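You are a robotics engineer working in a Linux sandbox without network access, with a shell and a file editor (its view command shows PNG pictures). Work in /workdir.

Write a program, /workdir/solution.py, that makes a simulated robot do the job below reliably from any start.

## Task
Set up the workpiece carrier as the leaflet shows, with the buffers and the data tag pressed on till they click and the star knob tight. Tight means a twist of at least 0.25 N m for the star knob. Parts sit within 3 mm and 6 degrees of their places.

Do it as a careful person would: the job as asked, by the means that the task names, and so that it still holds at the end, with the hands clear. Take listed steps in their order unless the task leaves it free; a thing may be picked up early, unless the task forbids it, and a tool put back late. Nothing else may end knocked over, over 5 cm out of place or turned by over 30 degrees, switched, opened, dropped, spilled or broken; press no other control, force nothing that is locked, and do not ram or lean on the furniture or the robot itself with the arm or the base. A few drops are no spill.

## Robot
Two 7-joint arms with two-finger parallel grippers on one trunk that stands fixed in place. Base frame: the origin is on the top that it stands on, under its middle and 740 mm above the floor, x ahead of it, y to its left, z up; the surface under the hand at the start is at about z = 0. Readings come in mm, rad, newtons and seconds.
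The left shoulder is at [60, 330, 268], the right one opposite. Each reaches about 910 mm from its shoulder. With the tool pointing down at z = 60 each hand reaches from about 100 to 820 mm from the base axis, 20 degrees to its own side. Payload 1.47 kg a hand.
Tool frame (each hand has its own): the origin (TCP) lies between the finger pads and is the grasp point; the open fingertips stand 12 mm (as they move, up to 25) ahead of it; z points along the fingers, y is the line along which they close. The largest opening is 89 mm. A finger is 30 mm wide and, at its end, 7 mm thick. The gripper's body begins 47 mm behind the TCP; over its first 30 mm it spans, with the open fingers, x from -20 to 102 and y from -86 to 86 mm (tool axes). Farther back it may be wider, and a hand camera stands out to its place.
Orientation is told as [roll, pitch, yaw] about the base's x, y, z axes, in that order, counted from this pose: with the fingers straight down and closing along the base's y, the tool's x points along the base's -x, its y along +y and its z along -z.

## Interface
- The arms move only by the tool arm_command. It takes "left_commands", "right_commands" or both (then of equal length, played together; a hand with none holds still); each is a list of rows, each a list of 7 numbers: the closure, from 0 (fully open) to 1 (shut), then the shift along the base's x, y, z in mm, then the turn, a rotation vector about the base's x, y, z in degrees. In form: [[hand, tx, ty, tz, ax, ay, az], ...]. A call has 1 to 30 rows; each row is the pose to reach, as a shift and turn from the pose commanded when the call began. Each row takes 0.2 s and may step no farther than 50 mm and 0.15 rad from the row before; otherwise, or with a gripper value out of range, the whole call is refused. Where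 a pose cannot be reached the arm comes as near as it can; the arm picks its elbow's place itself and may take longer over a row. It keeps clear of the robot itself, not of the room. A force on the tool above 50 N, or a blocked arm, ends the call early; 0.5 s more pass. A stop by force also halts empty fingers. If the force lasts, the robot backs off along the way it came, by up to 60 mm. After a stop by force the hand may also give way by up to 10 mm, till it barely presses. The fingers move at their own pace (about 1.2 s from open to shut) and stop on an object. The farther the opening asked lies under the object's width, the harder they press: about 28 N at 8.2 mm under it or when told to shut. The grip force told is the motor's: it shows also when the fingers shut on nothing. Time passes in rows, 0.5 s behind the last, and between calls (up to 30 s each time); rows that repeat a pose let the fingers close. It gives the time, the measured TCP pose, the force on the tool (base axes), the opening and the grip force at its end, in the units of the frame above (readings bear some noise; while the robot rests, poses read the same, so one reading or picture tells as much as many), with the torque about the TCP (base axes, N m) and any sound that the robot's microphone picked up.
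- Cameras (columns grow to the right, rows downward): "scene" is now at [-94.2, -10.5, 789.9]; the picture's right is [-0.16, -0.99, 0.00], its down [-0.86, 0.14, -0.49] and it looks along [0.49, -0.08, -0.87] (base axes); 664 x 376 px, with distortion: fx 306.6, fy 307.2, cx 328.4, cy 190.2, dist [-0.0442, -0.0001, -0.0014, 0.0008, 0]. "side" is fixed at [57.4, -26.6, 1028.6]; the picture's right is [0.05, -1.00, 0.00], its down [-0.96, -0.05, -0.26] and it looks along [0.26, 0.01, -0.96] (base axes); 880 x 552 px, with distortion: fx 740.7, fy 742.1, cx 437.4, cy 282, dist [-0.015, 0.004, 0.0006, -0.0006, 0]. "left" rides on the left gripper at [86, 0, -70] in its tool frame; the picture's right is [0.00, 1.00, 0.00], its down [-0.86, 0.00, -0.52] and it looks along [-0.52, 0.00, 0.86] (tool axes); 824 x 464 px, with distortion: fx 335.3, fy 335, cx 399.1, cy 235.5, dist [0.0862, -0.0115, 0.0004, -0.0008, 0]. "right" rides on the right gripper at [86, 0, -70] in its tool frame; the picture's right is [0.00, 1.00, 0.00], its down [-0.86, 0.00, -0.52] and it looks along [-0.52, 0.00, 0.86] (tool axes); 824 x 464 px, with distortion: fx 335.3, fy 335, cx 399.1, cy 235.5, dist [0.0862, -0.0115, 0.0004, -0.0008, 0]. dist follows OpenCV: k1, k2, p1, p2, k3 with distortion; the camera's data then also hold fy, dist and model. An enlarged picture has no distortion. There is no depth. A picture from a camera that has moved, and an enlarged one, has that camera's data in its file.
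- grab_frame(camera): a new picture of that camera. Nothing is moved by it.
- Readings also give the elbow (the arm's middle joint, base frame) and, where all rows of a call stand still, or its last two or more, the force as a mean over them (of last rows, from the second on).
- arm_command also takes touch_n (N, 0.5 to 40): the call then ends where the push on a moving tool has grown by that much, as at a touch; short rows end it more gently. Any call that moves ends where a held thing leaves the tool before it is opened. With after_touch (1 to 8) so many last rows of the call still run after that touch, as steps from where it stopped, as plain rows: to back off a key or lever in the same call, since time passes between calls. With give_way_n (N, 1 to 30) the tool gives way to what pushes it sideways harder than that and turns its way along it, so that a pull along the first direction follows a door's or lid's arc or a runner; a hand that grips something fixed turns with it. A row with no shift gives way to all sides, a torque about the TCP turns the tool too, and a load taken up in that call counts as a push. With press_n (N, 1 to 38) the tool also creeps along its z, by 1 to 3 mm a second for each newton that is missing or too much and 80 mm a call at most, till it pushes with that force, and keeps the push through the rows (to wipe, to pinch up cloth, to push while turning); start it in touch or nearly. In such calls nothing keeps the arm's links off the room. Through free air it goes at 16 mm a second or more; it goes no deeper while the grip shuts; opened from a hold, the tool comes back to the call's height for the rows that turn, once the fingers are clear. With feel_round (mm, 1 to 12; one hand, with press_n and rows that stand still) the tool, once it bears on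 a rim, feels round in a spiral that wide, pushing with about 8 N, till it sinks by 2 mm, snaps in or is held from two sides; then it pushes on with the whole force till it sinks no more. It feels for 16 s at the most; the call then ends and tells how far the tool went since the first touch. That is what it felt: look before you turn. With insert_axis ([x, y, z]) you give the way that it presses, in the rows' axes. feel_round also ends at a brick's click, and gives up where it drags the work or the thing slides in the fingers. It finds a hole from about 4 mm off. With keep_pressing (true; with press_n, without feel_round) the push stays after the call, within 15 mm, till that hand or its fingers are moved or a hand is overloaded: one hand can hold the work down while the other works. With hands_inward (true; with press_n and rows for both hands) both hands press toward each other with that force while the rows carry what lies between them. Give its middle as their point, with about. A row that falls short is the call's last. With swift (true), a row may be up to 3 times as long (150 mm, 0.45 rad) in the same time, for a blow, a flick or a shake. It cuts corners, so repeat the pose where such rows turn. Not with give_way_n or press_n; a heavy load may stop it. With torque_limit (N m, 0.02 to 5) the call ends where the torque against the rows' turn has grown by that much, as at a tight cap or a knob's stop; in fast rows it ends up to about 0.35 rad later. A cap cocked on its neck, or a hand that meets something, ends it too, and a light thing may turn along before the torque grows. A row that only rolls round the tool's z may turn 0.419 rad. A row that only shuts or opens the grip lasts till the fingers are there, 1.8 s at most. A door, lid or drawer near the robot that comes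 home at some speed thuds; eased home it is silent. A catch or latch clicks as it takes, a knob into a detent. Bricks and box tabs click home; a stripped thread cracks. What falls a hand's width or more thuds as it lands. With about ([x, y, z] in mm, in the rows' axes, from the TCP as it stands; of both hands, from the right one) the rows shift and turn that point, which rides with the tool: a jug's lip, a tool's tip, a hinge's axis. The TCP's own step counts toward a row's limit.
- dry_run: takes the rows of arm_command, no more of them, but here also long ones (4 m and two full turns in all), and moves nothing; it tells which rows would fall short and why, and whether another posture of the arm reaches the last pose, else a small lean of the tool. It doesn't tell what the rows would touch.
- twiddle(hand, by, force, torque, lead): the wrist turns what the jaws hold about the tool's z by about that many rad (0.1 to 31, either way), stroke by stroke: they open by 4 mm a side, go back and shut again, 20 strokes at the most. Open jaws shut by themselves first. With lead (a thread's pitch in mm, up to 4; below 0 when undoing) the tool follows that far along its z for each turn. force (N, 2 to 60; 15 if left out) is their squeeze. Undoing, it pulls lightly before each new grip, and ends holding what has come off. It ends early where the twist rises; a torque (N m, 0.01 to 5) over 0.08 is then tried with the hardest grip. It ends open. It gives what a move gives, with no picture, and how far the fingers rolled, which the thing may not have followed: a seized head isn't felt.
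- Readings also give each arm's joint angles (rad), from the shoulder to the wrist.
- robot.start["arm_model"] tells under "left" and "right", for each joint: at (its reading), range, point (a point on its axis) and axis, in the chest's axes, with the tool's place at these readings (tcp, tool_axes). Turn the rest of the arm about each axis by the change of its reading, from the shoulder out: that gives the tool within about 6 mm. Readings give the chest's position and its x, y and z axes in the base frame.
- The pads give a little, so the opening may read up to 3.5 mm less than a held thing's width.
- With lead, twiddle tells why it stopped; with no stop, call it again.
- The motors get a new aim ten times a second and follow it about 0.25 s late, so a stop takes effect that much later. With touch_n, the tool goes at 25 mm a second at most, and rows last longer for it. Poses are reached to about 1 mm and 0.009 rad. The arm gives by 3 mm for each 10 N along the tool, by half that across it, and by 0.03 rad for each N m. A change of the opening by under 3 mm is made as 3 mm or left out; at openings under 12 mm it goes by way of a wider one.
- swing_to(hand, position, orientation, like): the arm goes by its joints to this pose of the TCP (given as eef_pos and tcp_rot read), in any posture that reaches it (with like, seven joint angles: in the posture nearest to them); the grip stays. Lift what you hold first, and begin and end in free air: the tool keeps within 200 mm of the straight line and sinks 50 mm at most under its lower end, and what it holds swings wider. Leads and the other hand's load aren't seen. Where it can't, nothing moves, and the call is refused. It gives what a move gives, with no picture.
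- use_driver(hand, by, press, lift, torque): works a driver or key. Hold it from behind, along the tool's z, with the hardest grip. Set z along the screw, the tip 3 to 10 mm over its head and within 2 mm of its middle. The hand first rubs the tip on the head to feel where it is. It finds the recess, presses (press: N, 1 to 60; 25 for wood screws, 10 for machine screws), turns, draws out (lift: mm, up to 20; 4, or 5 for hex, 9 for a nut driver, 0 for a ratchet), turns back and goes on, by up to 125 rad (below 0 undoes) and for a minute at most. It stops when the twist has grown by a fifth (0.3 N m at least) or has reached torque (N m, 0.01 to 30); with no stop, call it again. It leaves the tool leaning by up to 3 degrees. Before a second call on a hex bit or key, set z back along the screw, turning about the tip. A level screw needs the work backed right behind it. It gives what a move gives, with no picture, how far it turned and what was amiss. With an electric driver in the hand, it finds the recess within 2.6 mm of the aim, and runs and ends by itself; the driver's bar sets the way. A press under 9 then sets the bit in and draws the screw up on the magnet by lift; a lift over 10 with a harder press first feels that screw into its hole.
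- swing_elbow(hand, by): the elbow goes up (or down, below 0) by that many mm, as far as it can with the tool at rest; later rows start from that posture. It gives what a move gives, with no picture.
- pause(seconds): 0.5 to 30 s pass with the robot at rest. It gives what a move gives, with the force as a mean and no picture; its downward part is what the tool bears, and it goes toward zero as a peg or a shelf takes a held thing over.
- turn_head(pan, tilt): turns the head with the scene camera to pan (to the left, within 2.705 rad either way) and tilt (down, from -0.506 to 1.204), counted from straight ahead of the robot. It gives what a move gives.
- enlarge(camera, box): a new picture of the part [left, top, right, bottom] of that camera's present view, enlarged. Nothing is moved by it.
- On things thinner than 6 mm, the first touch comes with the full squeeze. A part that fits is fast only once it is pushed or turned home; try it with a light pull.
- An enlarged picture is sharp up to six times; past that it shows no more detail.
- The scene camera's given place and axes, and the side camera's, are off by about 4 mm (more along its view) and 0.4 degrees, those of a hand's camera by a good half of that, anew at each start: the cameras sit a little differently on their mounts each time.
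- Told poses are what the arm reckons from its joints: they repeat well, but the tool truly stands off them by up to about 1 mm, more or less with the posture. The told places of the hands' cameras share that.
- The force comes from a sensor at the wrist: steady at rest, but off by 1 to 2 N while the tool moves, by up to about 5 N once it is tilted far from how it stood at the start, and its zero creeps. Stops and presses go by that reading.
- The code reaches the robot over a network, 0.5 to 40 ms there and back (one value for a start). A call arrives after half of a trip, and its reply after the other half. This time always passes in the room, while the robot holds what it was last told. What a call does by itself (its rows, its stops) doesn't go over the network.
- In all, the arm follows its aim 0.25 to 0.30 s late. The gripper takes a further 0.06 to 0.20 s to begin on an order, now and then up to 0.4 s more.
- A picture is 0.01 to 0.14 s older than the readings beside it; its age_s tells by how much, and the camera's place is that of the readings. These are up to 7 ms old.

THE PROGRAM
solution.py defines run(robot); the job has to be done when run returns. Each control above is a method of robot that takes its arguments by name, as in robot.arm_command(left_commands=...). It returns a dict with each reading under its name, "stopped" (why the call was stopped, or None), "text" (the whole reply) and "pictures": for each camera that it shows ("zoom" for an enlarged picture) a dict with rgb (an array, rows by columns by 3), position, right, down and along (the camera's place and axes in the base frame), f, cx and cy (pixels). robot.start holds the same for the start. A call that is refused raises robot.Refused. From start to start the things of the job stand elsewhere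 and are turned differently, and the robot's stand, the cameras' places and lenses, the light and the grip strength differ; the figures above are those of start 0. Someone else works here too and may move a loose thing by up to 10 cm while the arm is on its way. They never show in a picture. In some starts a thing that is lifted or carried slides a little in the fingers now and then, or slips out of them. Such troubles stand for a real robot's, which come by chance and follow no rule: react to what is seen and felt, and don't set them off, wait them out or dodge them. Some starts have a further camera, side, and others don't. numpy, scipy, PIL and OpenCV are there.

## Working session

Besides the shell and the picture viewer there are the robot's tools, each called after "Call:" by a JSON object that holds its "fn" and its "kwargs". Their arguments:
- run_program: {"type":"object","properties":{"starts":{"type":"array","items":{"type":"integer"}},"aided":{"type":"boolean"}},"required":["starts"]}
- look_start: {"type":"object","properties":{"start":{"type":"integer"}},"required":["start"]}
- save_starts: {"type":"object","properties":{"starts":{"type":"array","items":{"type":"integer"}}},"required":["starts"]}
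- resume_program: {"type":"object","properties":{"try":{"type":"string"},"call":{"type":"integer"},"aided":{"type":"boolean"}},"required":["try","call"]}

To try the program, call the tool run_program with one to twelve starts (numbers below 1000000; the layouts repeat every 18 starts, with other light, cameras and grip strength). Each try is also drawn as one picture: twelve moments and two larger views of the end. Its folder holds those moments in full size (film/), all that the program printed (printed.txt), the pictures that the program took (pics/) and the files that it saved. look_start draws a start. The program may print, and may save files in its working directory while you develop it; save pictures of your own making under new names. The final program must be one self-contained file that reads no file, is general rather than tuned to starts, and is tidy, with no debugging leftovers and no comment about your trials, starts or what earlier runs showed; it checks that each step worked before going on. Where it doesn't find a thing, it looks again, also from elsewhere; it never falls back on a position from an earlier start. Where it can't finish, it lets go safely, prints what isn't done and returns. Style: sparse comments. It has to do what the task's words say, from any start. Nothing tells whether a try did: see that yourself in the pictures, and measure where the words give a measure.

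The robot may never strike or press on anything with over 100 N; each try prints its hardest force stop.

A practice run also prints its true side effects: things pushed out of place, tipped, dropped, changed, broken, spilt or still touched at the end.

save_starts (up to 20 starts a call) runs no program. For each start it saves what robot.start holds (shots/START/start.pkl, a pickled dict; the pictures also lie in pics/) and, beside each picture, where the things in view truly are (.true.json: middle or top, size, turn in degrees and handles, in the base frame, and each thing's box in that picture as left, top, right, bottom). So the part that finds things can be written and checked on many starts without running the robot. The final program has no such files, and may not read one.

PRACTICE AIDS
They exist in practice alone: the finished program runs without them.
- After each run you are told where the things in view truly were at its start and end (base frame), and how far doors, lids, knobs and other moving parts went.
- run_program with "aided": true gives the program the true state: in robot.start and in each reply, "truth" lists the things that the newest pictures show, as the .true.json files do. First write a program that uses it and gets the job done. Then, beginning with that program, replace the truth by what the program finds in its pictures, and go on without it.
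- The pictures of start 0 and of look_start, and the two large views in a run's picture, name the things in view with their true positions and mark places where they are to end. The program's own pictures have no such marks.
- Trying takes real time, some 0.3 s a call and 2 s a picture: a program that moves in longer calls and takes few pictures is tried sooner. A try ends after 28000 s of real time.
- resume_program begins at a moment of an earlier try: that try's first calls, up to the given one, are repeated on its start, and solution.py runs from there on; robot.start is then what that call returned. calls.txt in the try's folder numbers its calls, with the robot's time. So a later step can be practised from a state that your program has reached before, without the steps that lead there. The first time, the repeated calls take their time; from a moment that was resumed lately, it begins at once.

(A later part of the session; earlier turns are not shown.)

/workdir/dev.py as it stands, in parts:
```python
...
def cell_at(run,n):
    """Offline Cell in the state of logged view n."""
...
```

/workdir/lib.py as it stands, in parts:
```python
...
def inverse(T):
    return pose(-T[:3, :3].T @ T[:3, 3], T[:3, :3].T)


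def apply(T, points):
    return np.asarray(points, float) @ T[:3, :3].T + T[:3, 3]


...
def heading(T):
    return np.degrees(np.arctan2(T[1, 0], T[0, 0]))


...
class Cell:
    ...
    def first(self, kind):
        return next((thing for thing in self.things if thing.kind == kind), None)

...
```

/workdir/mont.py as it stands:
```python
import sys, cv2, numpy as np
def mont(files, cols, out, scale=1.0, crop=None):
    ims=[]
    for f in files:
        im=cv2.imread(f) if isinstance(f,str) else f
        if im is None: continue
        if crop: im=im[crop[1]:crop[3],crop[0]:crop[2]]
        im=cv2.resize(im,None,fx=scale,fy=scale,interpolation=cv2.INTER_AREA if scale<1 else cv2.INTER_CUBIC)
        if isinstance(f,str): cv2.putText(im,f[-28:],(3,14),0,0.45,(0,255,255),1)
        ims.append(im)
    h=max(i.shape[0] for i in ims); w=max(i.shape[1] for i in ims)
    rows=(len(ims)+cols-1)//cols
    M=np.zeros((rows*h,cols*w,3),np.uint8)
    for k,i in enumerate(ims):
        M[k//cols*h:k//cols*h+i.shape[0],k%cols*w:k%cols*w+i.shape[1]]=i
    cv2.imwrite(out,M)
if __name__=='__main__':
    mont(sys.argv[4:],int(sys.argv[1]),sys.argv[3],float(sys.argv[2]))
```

```bash
cd /workdir && cat src/h_job.py; cat build.sh; cat src/x_log.py; cat lg.sh tr.sh resume.py dev.py ed.py env.sh
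```

```text
# ---------------------------------------------------------------- the job

# The leaflet's steps: the part and its seat on the carrier.
STEPS = ([('buffer', (*at, PLATE_TOP)) for at in STUDS] + [('tag', (*TAG_PEG, PLATE_TOP))]
         + [('bush', (*at, 6)) for at in BUSH_HOLES]
         + [('thin pin', (*BUSH_HOLES[0], 11)), ('thick pin', (*BUSH_HOLES[1], 11))]
         + [('nest', (0, 0, 41)), ('washer', (0, 0, 57)), ('knob', (0, 0, 65))])
# How high above its seat a part meets its post or hole, and how low it has to get to count as threaded on.
MEETS = {'buffer': 15, 'tag': 9, 'bush': 14, 'thin pin': 18, 'thick pin': 18, 'nest': 36, 'washer': 20, 'knob': 12}
ENTERED = {'buffer': 8, 'tag': 4, 'bush': 4, 'thin pin': 6, 'thick pin': 6, 'nest': 4, 'washer': 6, 'knob': 10.3}
HOVER = 18
PATIENCE = 9
FASTENED = ('buffer', 'tag', 'knob')
PRESS_N = 36
KNOB_TORQUE = 0.4
THREAD_PITCH = 1.25


def pick(cell, thing, plan, path, views):
    hand = plan.hand
    if not hand.follow(path):
        raise Trouble(f'the {hand.name} hand fell short')
    view = cell.close_up(hand, thing.centre, 1.3 if thing.kind == 'nest' else 2.5)
    solids, before = cell.solids(but=thing), thing.T
    alone = refine(Thing(thing.kind, before), [view], (3, 2, 1), (2, 2, 0.5, 0.01, 0.01, 0.03), solids)
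    share, length = edge_support(alone, [view], solids)
    log('pregrasp', view.n, round(share, 2), round(length), alone.centre - thing.centre) #DEV
    log_views('pregrasp', [view], [alone], thing.centre) #DEV
    if share < 0.3 and length > 30:
        raise Trouble(f'the {thing.kind} has moved')
    settle(thing, views + [view], solids)
    goal = shifted(plan.pick, thing.centre - apply(before, UP * height(thing.kind) / 2))
    hand.move(backed(goal, 22))
    stopped = hand.shift(goal[:3, 3] - hand.T[:3, 3], step=4, touch_n=7)
    log('  down', goal[:3, 3] - hand.T[:3, 3], bool(stopped), thing.centre, round(thing.tilt)) #DEV
    if (goal[:3, 3] - hand.T[:3, 3]) @ goal[:3, 2] > 2.5:
        raise Trouble(f'the fingers met something beside the {thing.kind}')
    if stopped:
        hand.shift(-goal[:3, 2])
    hand.set_opening(plan.grip.width - 9)
    log('  shut', hand.gap, plan.grip.width, hand.reading('wrist_force')) #DEV
    if not -5 < hand.gap - plan.grip.width < 3:
        raise Trouble(f'the {thing.kind} is not between the fingers')
    hand.held, hand.origin = thing, hand.T
    hand.grip = inverse(plan.grip.T @ pose(apply(inverse(goal), hand.T[:3, 3]) * [1, 0, 1]))
    if hand.shift(UP * 30, step=5, touch_n=15) or not hand.holds():
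        raise Trouble(f'the {thing.kind} did not come along')


def let_go(hand, opening):
    if hand.held:
        hand.held.T, hand.held.squeeze = hand.T @ hand.grip, 1.0
    hand.set_opening(opening)
    hand.held = None
    hand.shift(-APPROACH * hand.T[:3, 2])


def carry(hand, goal, then):
    if not hand.go(goal, then):
        raise Trouble(f'there is no way to carry the {hand.held.kind}')
    if not hand.holds():
        raise Trouble(f'the {hand.held.kind} slipped out')


def set_down(hand, place):
    carry(hand, shifted(place, UP * 30), [place])
    stopped = hand.shift(-UP * 22, step=5, touch_n=5)
    if not stopped:
        stopped = hand.shift(place[:3, 3] - hand.T[:3, 3] - UP, step=1.2, touch_n=3)
    log('set down', place[:3, 3] - hand.T[:3, 3], bool(stopped), hand.reading('wrist_force')) #DEV
    let_go(hand, hand.gap + 11)


def track_carrier(cell, view, covers):
    """The carrier's pose as this view shows it, with the view's own error in height and slant."""
    known = cell.first('carrier').T
    carrier = refine(Thing('carrier', known), [view], (5, 3.5, 2.5, 1.5, 1, 0.8), (1.5, 1.5, 0.7, 0.0015, 0.0015, 0.01),
                     covers, cell.fitted())
    riders = [Thing(thing.kind, carrier.T @ thing.seat) for thing in cell.fitted()]
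    share, length = edge_support(carrier, [view], covers + solids_of(riders))
    log('carrier', view.n, round(share, 2), round(length), carrier.T[:3, 3] - known[:3, 3], round(heading(carrier.T) - heading(known), 2)) #DEV
    if share < 0.45 * length / (length + 10):
        raise Trouble('the carrier has moved')
    cell.move_carrier(pose(carrier.T[:3, 3] * [1, 1, 0], turn_z(heading(carrier.T))))
    return carrier.T


def measure_held(hand, view):
    """Finds the part between the fingers, where it may have slid or turned."""
    part, options = hand.held, []
    spin = 0.004 if part.kind in PLATES else 0.1
    for slid, tilt, freedom in [(0, 0, 0.004)] + [(slid, tilt, 0.15) for slid in (0, 6) for tilt in (0, -10, 10)]:
        option = Thing(part.kind, shifted(hand.T, -UP * slid) @ pose(R=turn_y(tilt)) @ hand.grip)
        option.squeeze = min((hand.gap + 0.8) / 38, 1) if part.kind == 'buffer' else 1
        refine(option, [view], (5, 3, 2, 1.3, 0.8), (2, 0.7, 2, 0.002, freedom, spin))
        options.append((edge_support(option, [view])[0] - 0.07 * bool(options), option))
    share, best = max(options, key=lambda option: option[0])
    log('in hand', round(share, 2), np.array([o[0] for o in options]), (inverse(hand.T) @ best.T - hand.grip)[:3, 3], round(best.tilt, 1)) #DEV
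    if share < 0.35:
        raise Trouble(f'the {part.kind} has shifted in the fingers')
    part.T, part.squeeze, hand.grip = best.T, best.squeeze, inverse(hand.T) @ best.T


def aim(cell, hand, seat):
    """Measures the held part and the carrier in one picture; gives the tool's pose with the part in its seat."""
    part = hand.held
    view = cell.close_up(hand, apply(hand.T @ hand.grip, UP * height(part.kind) / 2), 1.3)
    measure_held(hand, view)
    home = track_carrier(cell, view, part.solids()) @ seat
    log_views('aim', [view], [part, Thing('carrier', home @ inverse(seat))]) #DEV
    if part.kind in PROFILES:
        home = pose(home[:3, 3], turn_onto(part.axis, UP) @ part.T[:3, :3])
    return home @ inverse(hand.grip)


def lower(hand, goal):
    """Lowers the held part till it bears; gives the height that is left to the goal."""
    stopped = hand.shift(UP * (goal[2, 3] - hand.T[2, 3] - 1.5), step=1.6, touch_n=6)
    log('  lower', hand.T[:3, 3] - goal[:3, 3], bool(stopped)) #DEV
    if not hand.holds():
        raise Trouble(f'the {hand.held.kind} slipped out')
    return hand.T[2, 3] - goal[2, 3]


def press(hand, force, **options):
    hand.command(hand.rows([hand.T] * 8), press_n=force, insert_axis=[0, 0, -1], **options)


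def insert(cell, hand, seat):
    kind = hand.held.kind
    for _ in range(3):
        hover, goal = hand.T, aim(cell, hand, seat)
        above = shifted(goal, UP * (MEETS[kind] + 4))
        hand.move(above)
        if norm(above[:2, 3] - hand.T[:2, 3]) > 0.4:
            hand.move(above)
        left = lower(hand, goal)
        for _ in range(2):
            if left > ENTERED[kind]:
                press(hand, 12, feel_round=3)
                log('  feel', hand.T[:3, 3] - goal[:3, 3], cell.reply['stopped']) #DEV
                left = lower(hand, goal)
        if left <= ENTERED[kind]:
            return
        if hand.shift(UP * (hover[2, 3] - hand.T[2, 3]), step=4, touch_n=15):
            break
    raise Trouble(f'the {kind} does not go into its seat')


def screw_on(cell, hand):
    """Turns the knob till the twist has risen; tells whether it has."""
    for _ in range(6):
        reply = cell.call('twiddle', hand=hand.name, by=31, force=25, torque=KNOB_TORQUE, lead=THREAD_PITCH)
        log('  twiddle', hand.T[:3, 3], reply['stopped']) #DEV
        hand.opening, hand.held = hand.gap, None
        if reply['stopped']:
            return 'torque asked' in reply['stopped']
    return False


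def check_seat(cell, hand, thing, seat):
    point = apply(cell.first('carrier').T @ seat, UP * height(thing.kind))
    steep = angle_between((hand.T @ CAMERA)[:3, 3] - point, UP) < 18
    view = steep and cell.look(hand, point, 1.6) or cell.close_up(hand, point, 1.3)
    thing.seat, solids = None, cell.solids(but=thing)
    home = track_carrier(cell, view, thing.solids()) @ seat
    options = [refine(Thing(thing.kind, home @ pose(R=turn_z(spin))), [view], (3, 2, 1.2, 0.8), (0.1, 0.1, 5, 0.001, 0.001, 0.3), solids)
               for spin in ((0, 15, 30, 45) if thing.kind == 'knob' else (0,))]
    share, seen = max(((edge_support(option, [view], solids)[0], option) for option in options), key=lambda pair: pair[0])
    log('seat', thing.kind, round(share, 2), seen.T[:3, 3] - home[:3, 3], round(seen.tilt, 1)) #DEV
    log_views('seat', [view], [seen, cell.first('carrier')]) #DEV
    if share < 0.42 or abs(seen.T[2, 3] - home[2, 3]) > 2.5:
        raise Trouble(f'the {thing.kind} is not in its seat')
    thing.seat, thing.T = seat, cell.first('carrier').T @ seat


def fit(cell, plan, seat):
    hand, thing = plan.hand, plan.hand.held
    carry(hand, shifted(plan.place, UP * (MEETS[thing.kind] + HOVER)), [plan.place])
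    insert(cell, hand, seat)
    if thing.kind == 'knob':
        cell.fast = screw_on(cell, hand)
        thing.T = cell.first('carrier').T @ seat
    let_go(hand, max(hand.opening, hand.gap + 6, plan.grip.width + 6))
    check_seat(cell, hand, thing, seat)


def fasten(cell, thing):
    """Presses or screws home, with an empty hand, a part that sits on its post."""
    room = cell.room(but=thing)
    opening, reach = (56, fingertip(40) - 11) if thing.kind == 'knob' else (0, fingertip(0) + 3)
    poses = [pose(thing.T[:3, 3] + UP * (height(thing.kind) + reach), tool(yaw, lean)) for yaw in range(0, 360, 30)
             for lean in ((0,) if thing.kind == 'knob' else (0, -15, 15))]
    options = [(hand.effort(T) + tightness(T, [opening], room) + 8 * abs(T[2, 0]), hand, T) for hand in cell.hands for T in poses]
    for cost, hand, T in sorted(options, key=lambda option: option[0])[:8]:
        cell.use(hand)
        hand.opening = opening
        if np.isfinite(cost) and hand.go(shifted(T, UP * 40), [T]):
            hand.set_opening(opening)
            known, seat = cell.first('carrier').T, thing.seat
            track_carrier(cell, cell.close_up(hand, thing.centre, 1.3), [])
            hand.move(shifted(cell.first('carrier').T @ inverse(known) @ T, UP * 12))
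            hand.shift(-UP * 12, step=2, touch_n=6)
            if thing.kind == 'knob':
                cell.fast = screw_on(cell, hand)
            else:
                press(hand, PRESS_N)
                if not cell.fast:
                    hand.shift(-UP * 20, step=1.5, touch_n=40)
            log('  fasten', hand.T[:3, 3] - T[:3, 3], cell.fast) #DEV
            hand.shift(UP * APPROACH)
            hand.set_opening(70)
            return check_seat(cell, hand, thing, seat)
    raise Trouble(f'the {thing.kind} is out of reach')


def shove(cell, thing):
    for hand, T, travel, on_top in itertools.islice(shoves(cell, thing), 40):
        cell.use(hand)
        hand.opening = 0
        log('shove', hand.name, T[:3, 3], T[:3, 2], travel, on_top) #DEV
        if hand.go(backed(T, APPROACH), [T, shifted(T, travel)]):
            hand.set_opening(0)
            hand.move(backed(T, 22))
            if hand.shift(T[:3, 3] - hand.T[:3, 3], step=3, touch_n=5) and norm(T[:3, 3] - hand.T[:3, 3]) > 3 + 6 * on_top:
                raise Trouble(f'the fingers met something beside the {thing.kind}')
            hand.shift(travel, step=4, **(dict(press_n=5, insert_axis=[0, 0, -1]) if on_top else dict(touch_n=8)))
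            log('  shoved', hand.T[:3, 3] - T[:3, 3], cell.reply['stopped']) #DEV
            thing.T = shifted(thing.T, (hand.T[:3, 3] - T[:3, 3]) * [1, 1, 0])
            hand.shift(UP * 15 if on_top else -3 * unit(travel))
            return let_go(hand, 0)
    raise Trouble(f'the {thing.kind} cannot be grasped')


def handle(cell, thing, seat):
    """Takes the thing to its seat, or one stage nearer to upright."""
    views, home = cell.inspect(thing), cell.first('carrier').T @ seat
    offset = inverse(home) @ thing.T
    if (thing.tilt < 8 and norm(offset[:2, 3]) < 3.5 and (thing.kind != 'nest' or offset[0, 0] > 0.99)
            and offset[2, 3] < (ENTERED[thing.kind] + 1 if thing.kind in FASTENED else 2.5)):
        thing.seat = seat
        return
    for plan in itertools.islice(plans(cell, thing, home), 40):
        cell.use(plan.hand)
        plan.hand.opening = plan.opening
        path = plan.hand.route(backed(plan.pick, APPROACH), [plan.pick, shifted(plan.pick, UP * 30)])
        log('plan', plan.hand.name, round(plan.cost, 2), 'b', plan.grip.lean, 'w', plan.grip.width, round(plan.opening - plan.grip.width), 'final' * (plan.station is None), 'NOPATH' * (not path), plan.pick[:3, 2], plan.place[:3, 3].round(), plan.place[:3, 2]) #DEV
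        if path:
            cell.tried.append(plan.pick)
            pick(cell, thing, plan, path, views)
            if plan.station is None:
                return fit(cell, plan, seat)
            set_down(plan.hand, plan.place)
            cell.stations.append(plan.station)
            return cell.tried.pop()
    shove(cell, thing)


def recover(cell):
    """Puts back what a hand still holds and takes the hands clear."""
    for hand in cell.hands:
        try:
            if hand.held and hand.holds():
                set_down(hand, hand.origin)
        except Trouble:
            if hand.holds():
                hand.shift(-UP * 140, step=5, touch_n=4)
        if hand.held or hand.T[2, 3] < 110:
            let_go(hand, hand.gap + 10)


def presume_fallen(cell, thing, seat):
    """Takes a part that was last known in the air to have come straight down."""
    home = cell.first('carrier').T @ seat
    if norm((thing.centre - home[:3, 3])[:2]) < 6 and thing.tilt < 10:
        thing.T = home
    elif thing.centre[2] > 60:
        thing.T = shifted(thing.T, UP * (ground_level(thing.centre, cell.others(but=thing)) + 12 - thing.centre[2]))


def choose(cell, kind, home):
    """The part for this seat: one that is already there, or else the easiest loose one."""
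    loose = [thing for thing in cell.things if thing.kind == kind and thing.seat is None]
    if not loose:
        cell.ruled_out = []
        raise Trouble(f'no {kind} is in sight')
    return min(loose, key=lambda thing: (norm((thing.centre - home[:3, 3])[:2]) > 25, thing.score < 25, thing.tilt // 10, -thing.score))


def do_step(cell, kind, seat):
    cell.fast, cell.tried, cell.ruled_out, cell.stations = False, [], [], []
    thing, troubles, stale = None, 0, cell.bare is None
    for _ in range(30):
        try:
            if stale:
                cell.survey()
                log_things(cell) #DEV
                stale = False
            if thing is None or thing.seat is None:
                thing = choose(cell, kind, cell.first('carrier').T @ seat)
                handle(cell, thing, seat)
            if thing.seat is not None and kind in FASTENED and not cell.fast:
                fasten(cell, thing)
                if not cell.fast:
                    raise Trouble(f'the {kind} is not fast yet')
            if thing.seat is not None:
                return True
        except Trouble as trouble:
            print(f'{trouble}; looking again')
            log('TROUBLE', trouble) #DEV
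            recover(cell)
            if thing and thing.seat is None:
                presume_fallen(cell, thing, seat)
            troubles, stale = troubles + 1, True
            if troubles > PATIENCE:
                break
    return False


def run(robot):
    cell = Cell(robot)
    log_start(cell) #DEV
    for hand in cell.hands:
        with contextlib.suppress(Trouble):
            hand.move(pose([min(hand.T[0, 3], 400), hand.T[1, 3], 380], hand.T[:3, :3]))
    for number, (kind, at) in enumerate(STEPS):
        log('=== step', number, kind); log_step(cell, number) #DEV
        if not do_step(cell, kind, pose(at)):
            print('not done:', ', '.join(kind for kind, _ in STEPS[number:]))
            break
    for hand in cell.hands:
        with contextlib.suppress(Trouble):
            hand.park()
#!/bin/bash
# build.sh lib -> lib.py ; build.sh dev [FILE..] -> solution.py with logging ; build.sh final -> clean solution.py
cd /workdir
cat src/[a-h]_*.py | grep -v '#DEV$' > lib.py
if [ "$1" = dev ]; then shift; cat src/[a-h]_*.py src/x_log.py "$@" > solution.py; python3 -c "import solution"; fi
if [ "$1" = final ]; then cp lib.py solution.py; python3 -c "import solution"; fi

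import time as _time, pickle as _pickle
_LOG = dict(cell=None, n=0, v=0, t0=_time.time())
np.set_printoptions(precision=2, suppress=True, linewidth=200)
def log(*a):
    c = _LOG['cell']
    with open('log.txt', 'a') as f:
        print('%6.1f' % (c.reply['time'] if c else 0), *[x if not isinstance(x, str) else x.replace('\n', ' / ') for x in a], file=f)
def log_start(cell):
    _LOG['cell'] = cell
def _state(cell):
    return dict(things=[(t.kind, t.T, t.score, t.seat) for t in cell.things], clutter=cell.clutter,
                hands=[dict(mount=h.mount, mat=h.mat, opening=h.opening, grip=h.grip, held=h.held and cell.things.index(h.held)) for h in cell.hands],
                reply={k: v for k, v in cell.reply.items() if k != 'pictures'})
def log_step(cell, number):
    s = _state(cell); s['bare'] = cell.bare; s['start'] = {k: v for k, v in cell.robot.start.items() if k != 'pictures'}
    _pickle.dump(s, open('state%02d.pkl' % number, 'wb'))
def log_things(cell):
    log('   things', '; '.join('%s %d,%d,%d t%d s%.0f' % (t.kind, *t.centre, t.tilt, t.score * (100 if t.kind in PLATES else 1)) for t in cell.things if t.seat is None))
def log_views(tag, views, things, centre=None):
    for view in views:
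        im = np.ascontiguousarray(view.rgb[..., ::-1]).copy()
        for t in things:
            pts = apply(t.T, outline(t.kind, apply(inverse(t.T), view.eye), 2.0)[0]); pts = pts[view.sees(pts)]
            for u in view.project(pts): cv2.circle(im, tuple(np.round(u * 16).astype(int).tolist()), 14, (255, 0, 255), -1, cv2.LINE_AA, 4)
        cv2.imwrite('o%03d_%s_%s.jpg' % (view.n, tag, things[0].kind.replace(' ', '')), im)
_call, _picture = Cell.call, Cell.picture
def _logged_call(self, name, **a):
    r = _call(self, name, **a)
    side = 'left' if 'left_commands' in a or a.get('hand') == 'left' else 'right'
    opts = {k: v for k, v in a.items() if k not in ('left_commands', 'right_commands', 'hand', 'like', 'position', 'orientation')}
    extra = [l for l in r['text'].split('\n') if not l.startswith(('time', 'left_', 'right_', 'chest', 'head', 'left joints', 'right joints'))]
    with open('trace.txt', 'a') as f:
        print('%6.1f' % r['time'], name[:7], side[0], len(a.get(side + '_commands', ())), opts, np.array(r[side + '_eef_pos']), 'F', np.array(r[side + '_wrist_force']), 'gap', r[side + '_finger_gap'],
              'q', np.round(r[side + '_joint angles'], 1), ' / '.join(extra), file=f)
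    return r
def _logged_picture(self, hand, box):
    view = _picture(self, hand, box)
    _LOG['v'] += 1; view.n = _LOG['v']
    s = _state(self); s.update(hand=hand.name, T=hand.T, gap=hand.gap, told=view.told, f=view.f, middle=view.middle, png=cv2.imencode('.png', view.rgb)[1])
    _pickle.dump(s, open('v%03d.pkl' % view.n, 'wb'))
    return view
Cell.call, Cell.picture = _logged_call, _logged_picture
#!/bin/bash
# lg.sh RUN [FROM_STEP] [TO_STEP]: compact log
awk -v a="${2:-0}" -v b="${3:-99}" '/=== step/{s=$4} s>=a && s<=b' runs/$1/log.txt | sed -E 's/ +/ /g; s/\[ /[/g; s/ \]/]/g; s/stopped in row [0-9]+ \((left|right) hand\): //; s/; the commanded pose.*(got|one)//; s/the force on the tool changed by as much as was asked/TOUCH/' | cut -c1-${W:-220}
f () 
{ 
    awk -v a=$2 -v b=$3 '$1>=a && $1<=b' runs/$1/trace.txt | sed -E 's/ +/ /g; s/\[ /[/g; s/ \]/]/g; s/; the commanded pose[^\/]*//; s/the force on the tool changed by as much as was asked/TOUCH/; s/arm_com //' | cut -c1-330
}
f "$@"
"""resume.py RUN STEP [LAST]: builds a solution.py that goes on from that step's state; prints the call to resume from."""
import sys,pickle,base64,re,subprocess,zlib
run,step=sys.argv[1],int(sys.argv[2]); last=int(sys.argv[3]) if len(sys.argv)>3 else 11
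raw=open('runs/%s/state%02d.pkl'%(run,step),'rb').read(); s=pickle.loads(raw)
open('v/x_resume.py','w').write('''

PATIENCE = 2
def run(robot):
    import base64, zlib
    s = _pickle.loads(zlib.decompress(base64.b64decode(%r)))
    for k, v in s['start'].items():
        robot.start.setdefault(k, v)
    cell = Cell(robot); log_start(cell)
    cell.reply = robot.pause(seconds=0.5)
    cell.clutter, cell.bare = s['clutter'], s['bare']
    for k, T, sc, seat in s['things']:
        t = Thing(k, T, sc); t.seat = seat; cell.things.append(t)
    for h, d in zip(cell.hands, s['hands']):
        h.mount, h.mat, h.opening = d['mount'], d['mat'], d['opening']
    for number, (kind, at) in list(enumerate(STEPS))[%d:%d]:
        log('=== step', number, kind); log_step(cell, number)
        if not do_step(cell, kind, pose(at)):
            print('not done:', kind)
            break
'''%(base64.b64encode(zlib.compress(raw)).decode(),step,last+1))
subprocess.run(['./build.sh','dev','v/x_resume.py'])
t=s['reply']['time']; calls=[l.split() for l in open('runs/%s/calls.txt'%run)]
print(t,[c for c in calls if abs(float(c[1])-t)<0.3])
import json,glob,sys,os,pickle,time
from lib import *
import lib
from mont import mont
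np.set_printoptions(precision=2,suppress=True,linewidth=200)
NAMES={'carrier plate':'carrier','buffer board':'board A','pin board':'board B','nest plate':'nest','leaflet':'leaflet','corner buffer':'buffer','data tag':'tag','brass bush':'bush','thin locating pin':'thin pin','thick locating pin':'thick pin','thick washer':'washer','star knob':'knob'}
DIRS=sorted(glob.glob('runs/00[678]_*'))
class H:
    def __init__(s,n): s.name=n; s.mount=np.eye(4); s.side=1 if n=='left' else -1; s.balance=np.ones(3)
def load(d):
    D=json.load(open(d+'/data.json')); hands={n:H(n) for n in ('left','right')}; views=[]
    for e in D['log']:
        p=dict(e['cam']); p['rgb']=cv2.imread(d+'/d%02d.png'%e['n'])[...,::-1]
        v=View(p,hands[e['hand']],np.array(e['T']),e['gap']); v.tag=e['tag']; v.n=e['n']; views.append(v)
    truth=[]
    for t in D['truth']:
        k=NAMES[t['name']]
        if any(x.kind==k and norm(x.c-t['centre'])<4 for x in truth): continue
        T=pose(np.array(t['centre'])-UP*t['size'][2]/2,turn_z(t['yaw']))
        if k not in PROFILES and k!='nest': T[2,3]=0
        if k=='leaflet': T=T@pose([0,-96.5,0])
        th=Thing(k,T); th.t=t; th.c=np.array(t['centre']); truth.append(th)
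    return hands,views,truth
def draw(view,things,up=1,crop=None,solids=()):
    im=cv2.resize(view.rgb.astype(np.uint8)[...,::-1],None,fx=up,fy=up,interpolation=cv2.INTER_CUBIC)
    for t in things:
        pts=outline(t.kind,apply(inverse(t.T),view.eye),1.5)[0]
        pts=apply(t.T,pts); pts=pts[view.sees(pts,solids)]
        for u in (view.project(pts)+0.5)*up-0.5: cv2.circle(im,tuple(np.round(u*16).astype(int)),12,(255,0,255),-1,cv2.LINE_AA,4)
    if crop is not None:
        X,r=crop; u=view.project(X)*up; h=int(r*view.scale(X)*up)
        im=cv2.getRectSubPix(im,(2*h,2*h),tuple(map(float,u)))
    return im
def loadcal(d):
    hands,views,truth=load(d); c=pickle.load(open(d+'/cal.pkl','rb'))
    for n,h in hands.items(): h.mount=c['mount'][n]
    for v in views: v.slack=c['slack'].get(v.n,np.eye(4))
    for t in truth:
        if t.kind in c['plates']: t.T=c['plates'][t.kind]
    return hands,views,truth
def full(d):
    hands,views,truth=loadcal(d); P=pickle.load(open(d+'/parts.pkl','rb'))
    for i,T in P.items(): truth[i].T=T
    for h in hands.values(): h.mat=np.mean([mat_colour(v) for v in views[:4] if v.hand is h],0)
    flats=[t for t in truth if t.kind not in PROFILES]; parts=[t for t in truth if t.kind in PROFILES]
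    return hands,views,flats,parts
def lv(run,n):
    s=pickle.load(open('runs/%s/v%03d.pkl'%(run,n),'rb')); h=H(s['hand']); hs=s['hands'][s['hand']=='right']; h.mount=hs['mount']; h.mat=hs['mat']
    p=dict(position=s['told'][:3,3],right=s['told'][:3,0],down=s['told'][:3,1],along=s['told'][:3,2],f=s['f'],cx=s['middle'][0],cy=s['middle'][1],rgb=cv2.imdecode(s['png'],1))
    v=View(p,h,s['T'],s['gap']); v.n=n; v.things=[]
    for k,T,sc,seat in s['things']:
        t=Thing(k,T,sc); t.seat=seat; v.things.append(t)
    v.held=None if hs['held'] is None else v.things[hs['held']]; v.grip=hs['grip']; v.s=s
    v.first=lambda kind:next(t for t in v.things if t.kind==kind)
    return v
class Dry:
    class Refused(Exception): pass
    def dry_run(s,**k): return {'text':'ok'}
def cell_at(run,n):
    """Offline Cell in the state of logged view n."""
    s=pickle.load(open('runs/%s/v%03d.pkl'%(run,n),'rb')); z=pickle.load(open(sorted(glob.glob('runs/%s/state*.pkl'%run))[-1],'rb'))
    r=Dry(); r.start=z['start']; c=Cell(r); c.reply=s['reply']; c.clutter=s['clutter']; c.bare=z['bare']; c.calibrated=True
    for k,T,sc,seat in s['things']:
        t=Thing(k,T,sc); t.seat=seat; c.things.append(t)
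    for h,d in zip(c.hands,s['hands']):
        h.mount,h.mat,h.opening,h.grip=d['mount'],d['mat'],d['opening'],d['grip']; h.held=None if d['held'] is None else c.things[d['held']]
    return c
def put(hand,T,gap=None):
    r=hand.cell.reply=dict(hand.cell.reply); r[hand.name+'_eef_pos']=T[:3,3]; r[hand.name+'_tcp_rot']=Rotation.from_matrix(T[:3,:3]@DOWN).as_euler('xyz')
    q=hand.chain.solve(T)
    if q is not None: r[hand.name+'_joint angles']=q
    if gap is not None: r[hand.name+'_finger_gap']=gap; hand.opening=gap
def sub(p,a,b,n=1):
    p='src/'+p if not p.startswith('t') else p
    s=open(p).read(); assert a in s,(p,a); open(p,'w').write(s.replace(a,b) if n==0 else s.replace(a,b,n))
def between(p,a,b,new):
    p='src/'+p; s=open(p).read(); i=s.index(a); j=s.index(b,i) if b else len(s); open(p,'w').write(s[:i]+new+s[j:])
A,B,C,D,E,F,G,H='a_geometry.py b_things.py c_motion.py d_vision.py e_finding.py f_planning.py g_cell.py h_job.py'.split()
export OMP_NUM_THREADS=1 OPENBLAS_NUM_THREADS=1 MALLOC_TRIM_THRESHOLD_=4000000000 MALLOC_MMAP_THRESHOLD_=2000000000
cd /workdir
```

```bash
cd /workdir && cat t20.py; ls runs | tail -30; W=250 ./lg.sh 015_start39 | head -40
```

```text
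from dev import *
c=cell_at('012_start39',64); t=c.first('thick pin'); print(t.centre,t.axis)
for h in c.hands: put(h,pose([300,470*h.side,340],tool(180+30*h.side)),40)
t0=time.time()
for h,T,tr,top in itertools.islice(shoves(c,t),14): print(round(time.time()-t0,1),h.name,T[:3,3],T[:3,2],T[:3,0],tr,top,round(h.effort(T),1),round(c.room(t).clearance(T,0),1))
008_start27
008_start28
008_start30
008_start31
008_start32
008_start33
008_start34
008_start35
009_start20
010_start20
010_start23
010_start25
010_start35
011_start29
011_start40
011_start44
011_start46
011_start50
011_start51
012_start36
012_start39
012_start45
012_start47
012_start49
012_start58
012_start64
012_start68
013_start39
014_start39
015_start39
 490.9 === step 8 thick pin
 495.4 inspect thick pin [154.09 -284.3 11.49] [1, 2] [('thick pin', 90, 72), ('thick pin', 90, 71), ('thick pin', 94, 39), ('thick pin', 94, 38)] [153.28 -283.47 11.78]
 505.8 elbow right [-110. -522. 419.] [-166. -369. 457.] [-153. -423. 454.]
 509.7 elbow right [-103. -481. 465.] [-64. -257. 528.] [-89. -311. 525.]
 509.7 shove left [161.22 -309.96 40.43] [-0.57 -0. -0.82] [0. 100. 0.] True
 510.9 elbow left [-110. 391. 504.] [-65. 257. 528.] [-88. 305. 525.]
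 510.9 shove right [161.22 -309.96 40.43] [-0.57 -0. -0.82] [0. 100. 0.] True
 527.2 shoved [4.28 100.46 -3.03] None
 538.0 inspect thick pin [157.55 -183. 11.77] [3, 4] [('thick pin', 1, 3), ('thick pin', 86, -54), ('thick pin', 95, -54), ('thick pin', 91, -55)] [152.71 -264.23 27.43]
 538.0 TROUBLE the thick pin is not where it was seen
 542.2 elbow right [-166. -239. 439.] [-88. -432. 505.] [-121. -373. 500.]
 546.0 elbow right [-112. -420. 494.] [-64. -257. 528.] [-96. -323. 522.]
 577.9 things leaflet 440,20,132 t0 s0; nest 343,-250,39 t0 s94; carrier 252,9,10 t0 s83; board B 280,-238,12 t0 s93; board A 300,263,5 t0 s66; knob 249,361,26 t2 s113; thick pin 149,-282,7 t89 s48; washer 233,296,17 t5 s57
 603.5 elbow right [-127. -256. 488.] [-61. -396. 532.] [-79. -370. 528.]
 605.3 inspect thick pin [149.49 -282.04 7.78] [9, 10] [('thick pin', 90, 74), ('thick pin', 89, 73), ('thick pin', 93, 28), ('thick pin', 96, 25)] [148.7 -281. 11.71]
 605.3 TROUBLE the thick pin cannot be grasped
 627.6 elbow right [-106. -470. 471.] [-64. -257. 528.] [-96. -329. 521.]
 646.4 elbow right [-156. -361. 470.] [-137. -262. 480.] [-152. -318. 477.]
 659.9 things leaflet 440,20,132 t0 s0; nest 343,-250,38 t0 s89; carrier 252,8,10 t0 s83; board B 280,-238,11 t0 s94; board A 300,263,5 t0 s65; knob 249,362,23 t0 s74; thick pin 148,-281,11 t89 s22; washer 232,297,15 t1 s106
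 683.1 elbow right [-134. -234. 472.] [-61. -396. 532.] [-74. -381. 529.]
 684.7 inspect thick pin [148.7 -281.01 11.72] [15, 16] [('thick pin', 90, 76), ('thick pin', 90, 75), ('thick pin', 96, 16), ('thick pin', 92, 6)] [148.62 -281.05 11.35]
 684.7 TROUBLE the thick pin cannot be grasped
```

```bash
cd /workdir && . ./env.sh && ls runs/015_start39 | head -60; python3 - <<'E'
from dev import *
c=cell_at('012_start39',64); t=c.first('thick pin'); b=c.first('board B')
print(t.T, b.T, heading(b.T))
print(apply(b.T,[[100,110,0],[-100,110,0],[-100,-110,0],[100,-110,0]]))
print(apply(inverse(b.T),apply(t.T,[[0,0,0],[0,0,18],[0,0,30],[0,0,53]])))
for x in c.things: print(x.kind,x.centre,x.tilt)
E
python3 mont.py 2 0.8 v/m.png runs/015_start39/o001* runs/015_start39/o002* runs/015_start39/o009* runs/015_start39/o010*
```

```text
calls.txt
film
film.png
log.txt
o001_inspect_thickpin.jpg
o002_inspect_thickpin.jpg
o009_inspect_thickpin.jpg
o010_inspect_thickpin.jpg
o015_inspect_thickpin.jpg
o016_inspect_thickpin.jpg
pics
printed.txt
solution.py
state08.pkl
trace.txt
v001.pkl
v002.pkl
v003.pkl
v004.pkl
v005.pkl
v006.pkl
v007.pkl
v008.pkl
v009.pkl
v010.pkl
v011.pkl
v012.pkl
v013.pkl
v014.pkl
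v015.pkl
v016.pkl
[[  -0.2    -0.94    0.27  146.33]
 [   0.04    0.27    0.96 -309.45]
 [  -0.98    0.2    -0.01   12.33]
 [   0.      0.      0.      1.  ]] [[  -0.08    1.     -0.    278.34]
 [  -1.     -0.08    0.   -257.96]
 [   0.      0.      1.     -0.  ]
 [   0.      0.      0.      1.  ]] -94.54086327267073
[[ 380.08 -366.35    0.  ]
 [ 395.91 -166.98   -0.  ]
 [ 176.6  -149.57   -0.  ]
 [ 160.77 -348.94    0.  ]]
[[  61.78 -127.52   12.33]
 [  44.11 -124.05   12.14]
 [  32.34 -121.74   12.01]
 [   9.77 -117.31   11.76]]
nest [ 343.11 -263.05   38.39] 0.00011459665254114654
carrier [252.02   9.89  10.  ] 0.00011459665254114654
board B [ 278.34 -257.96   12.  ] 0.00011459665254114654
board A [300.9  263.99   6.  ] 0.00011459665254114654
leaflet [440.85  20.74 132.5 ] 0.00011459665254114654
knob [249.84 361.5   27.44] 2.8161849445844376
tag [195.52  17.45  26.5 ] 0.00011459665254114654
bush [247.24 -25.79  17.5 ] 0.00011459665254114654
bush [256.79  45.58  17.5 ] 0.00011459665254114654
buffer [304.31 -81.85  30.  ] 0.00011459665254114654
buffer [326.59  84.67  30.  ] 0.00011459665254114654
buffer [199.72 101.64  30.  ] 0.00011459665254114654
buffer [177.44 -64.88  30.  ] 0.00011459665254114654
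thick pin [ 153.54 -283.69   12.05] 90.61893114607602
washer [232.95 298.3   15.82] 1.0354171505335312
thin pin [256.79  45.58  37.75] 0.00011459665254114654
```

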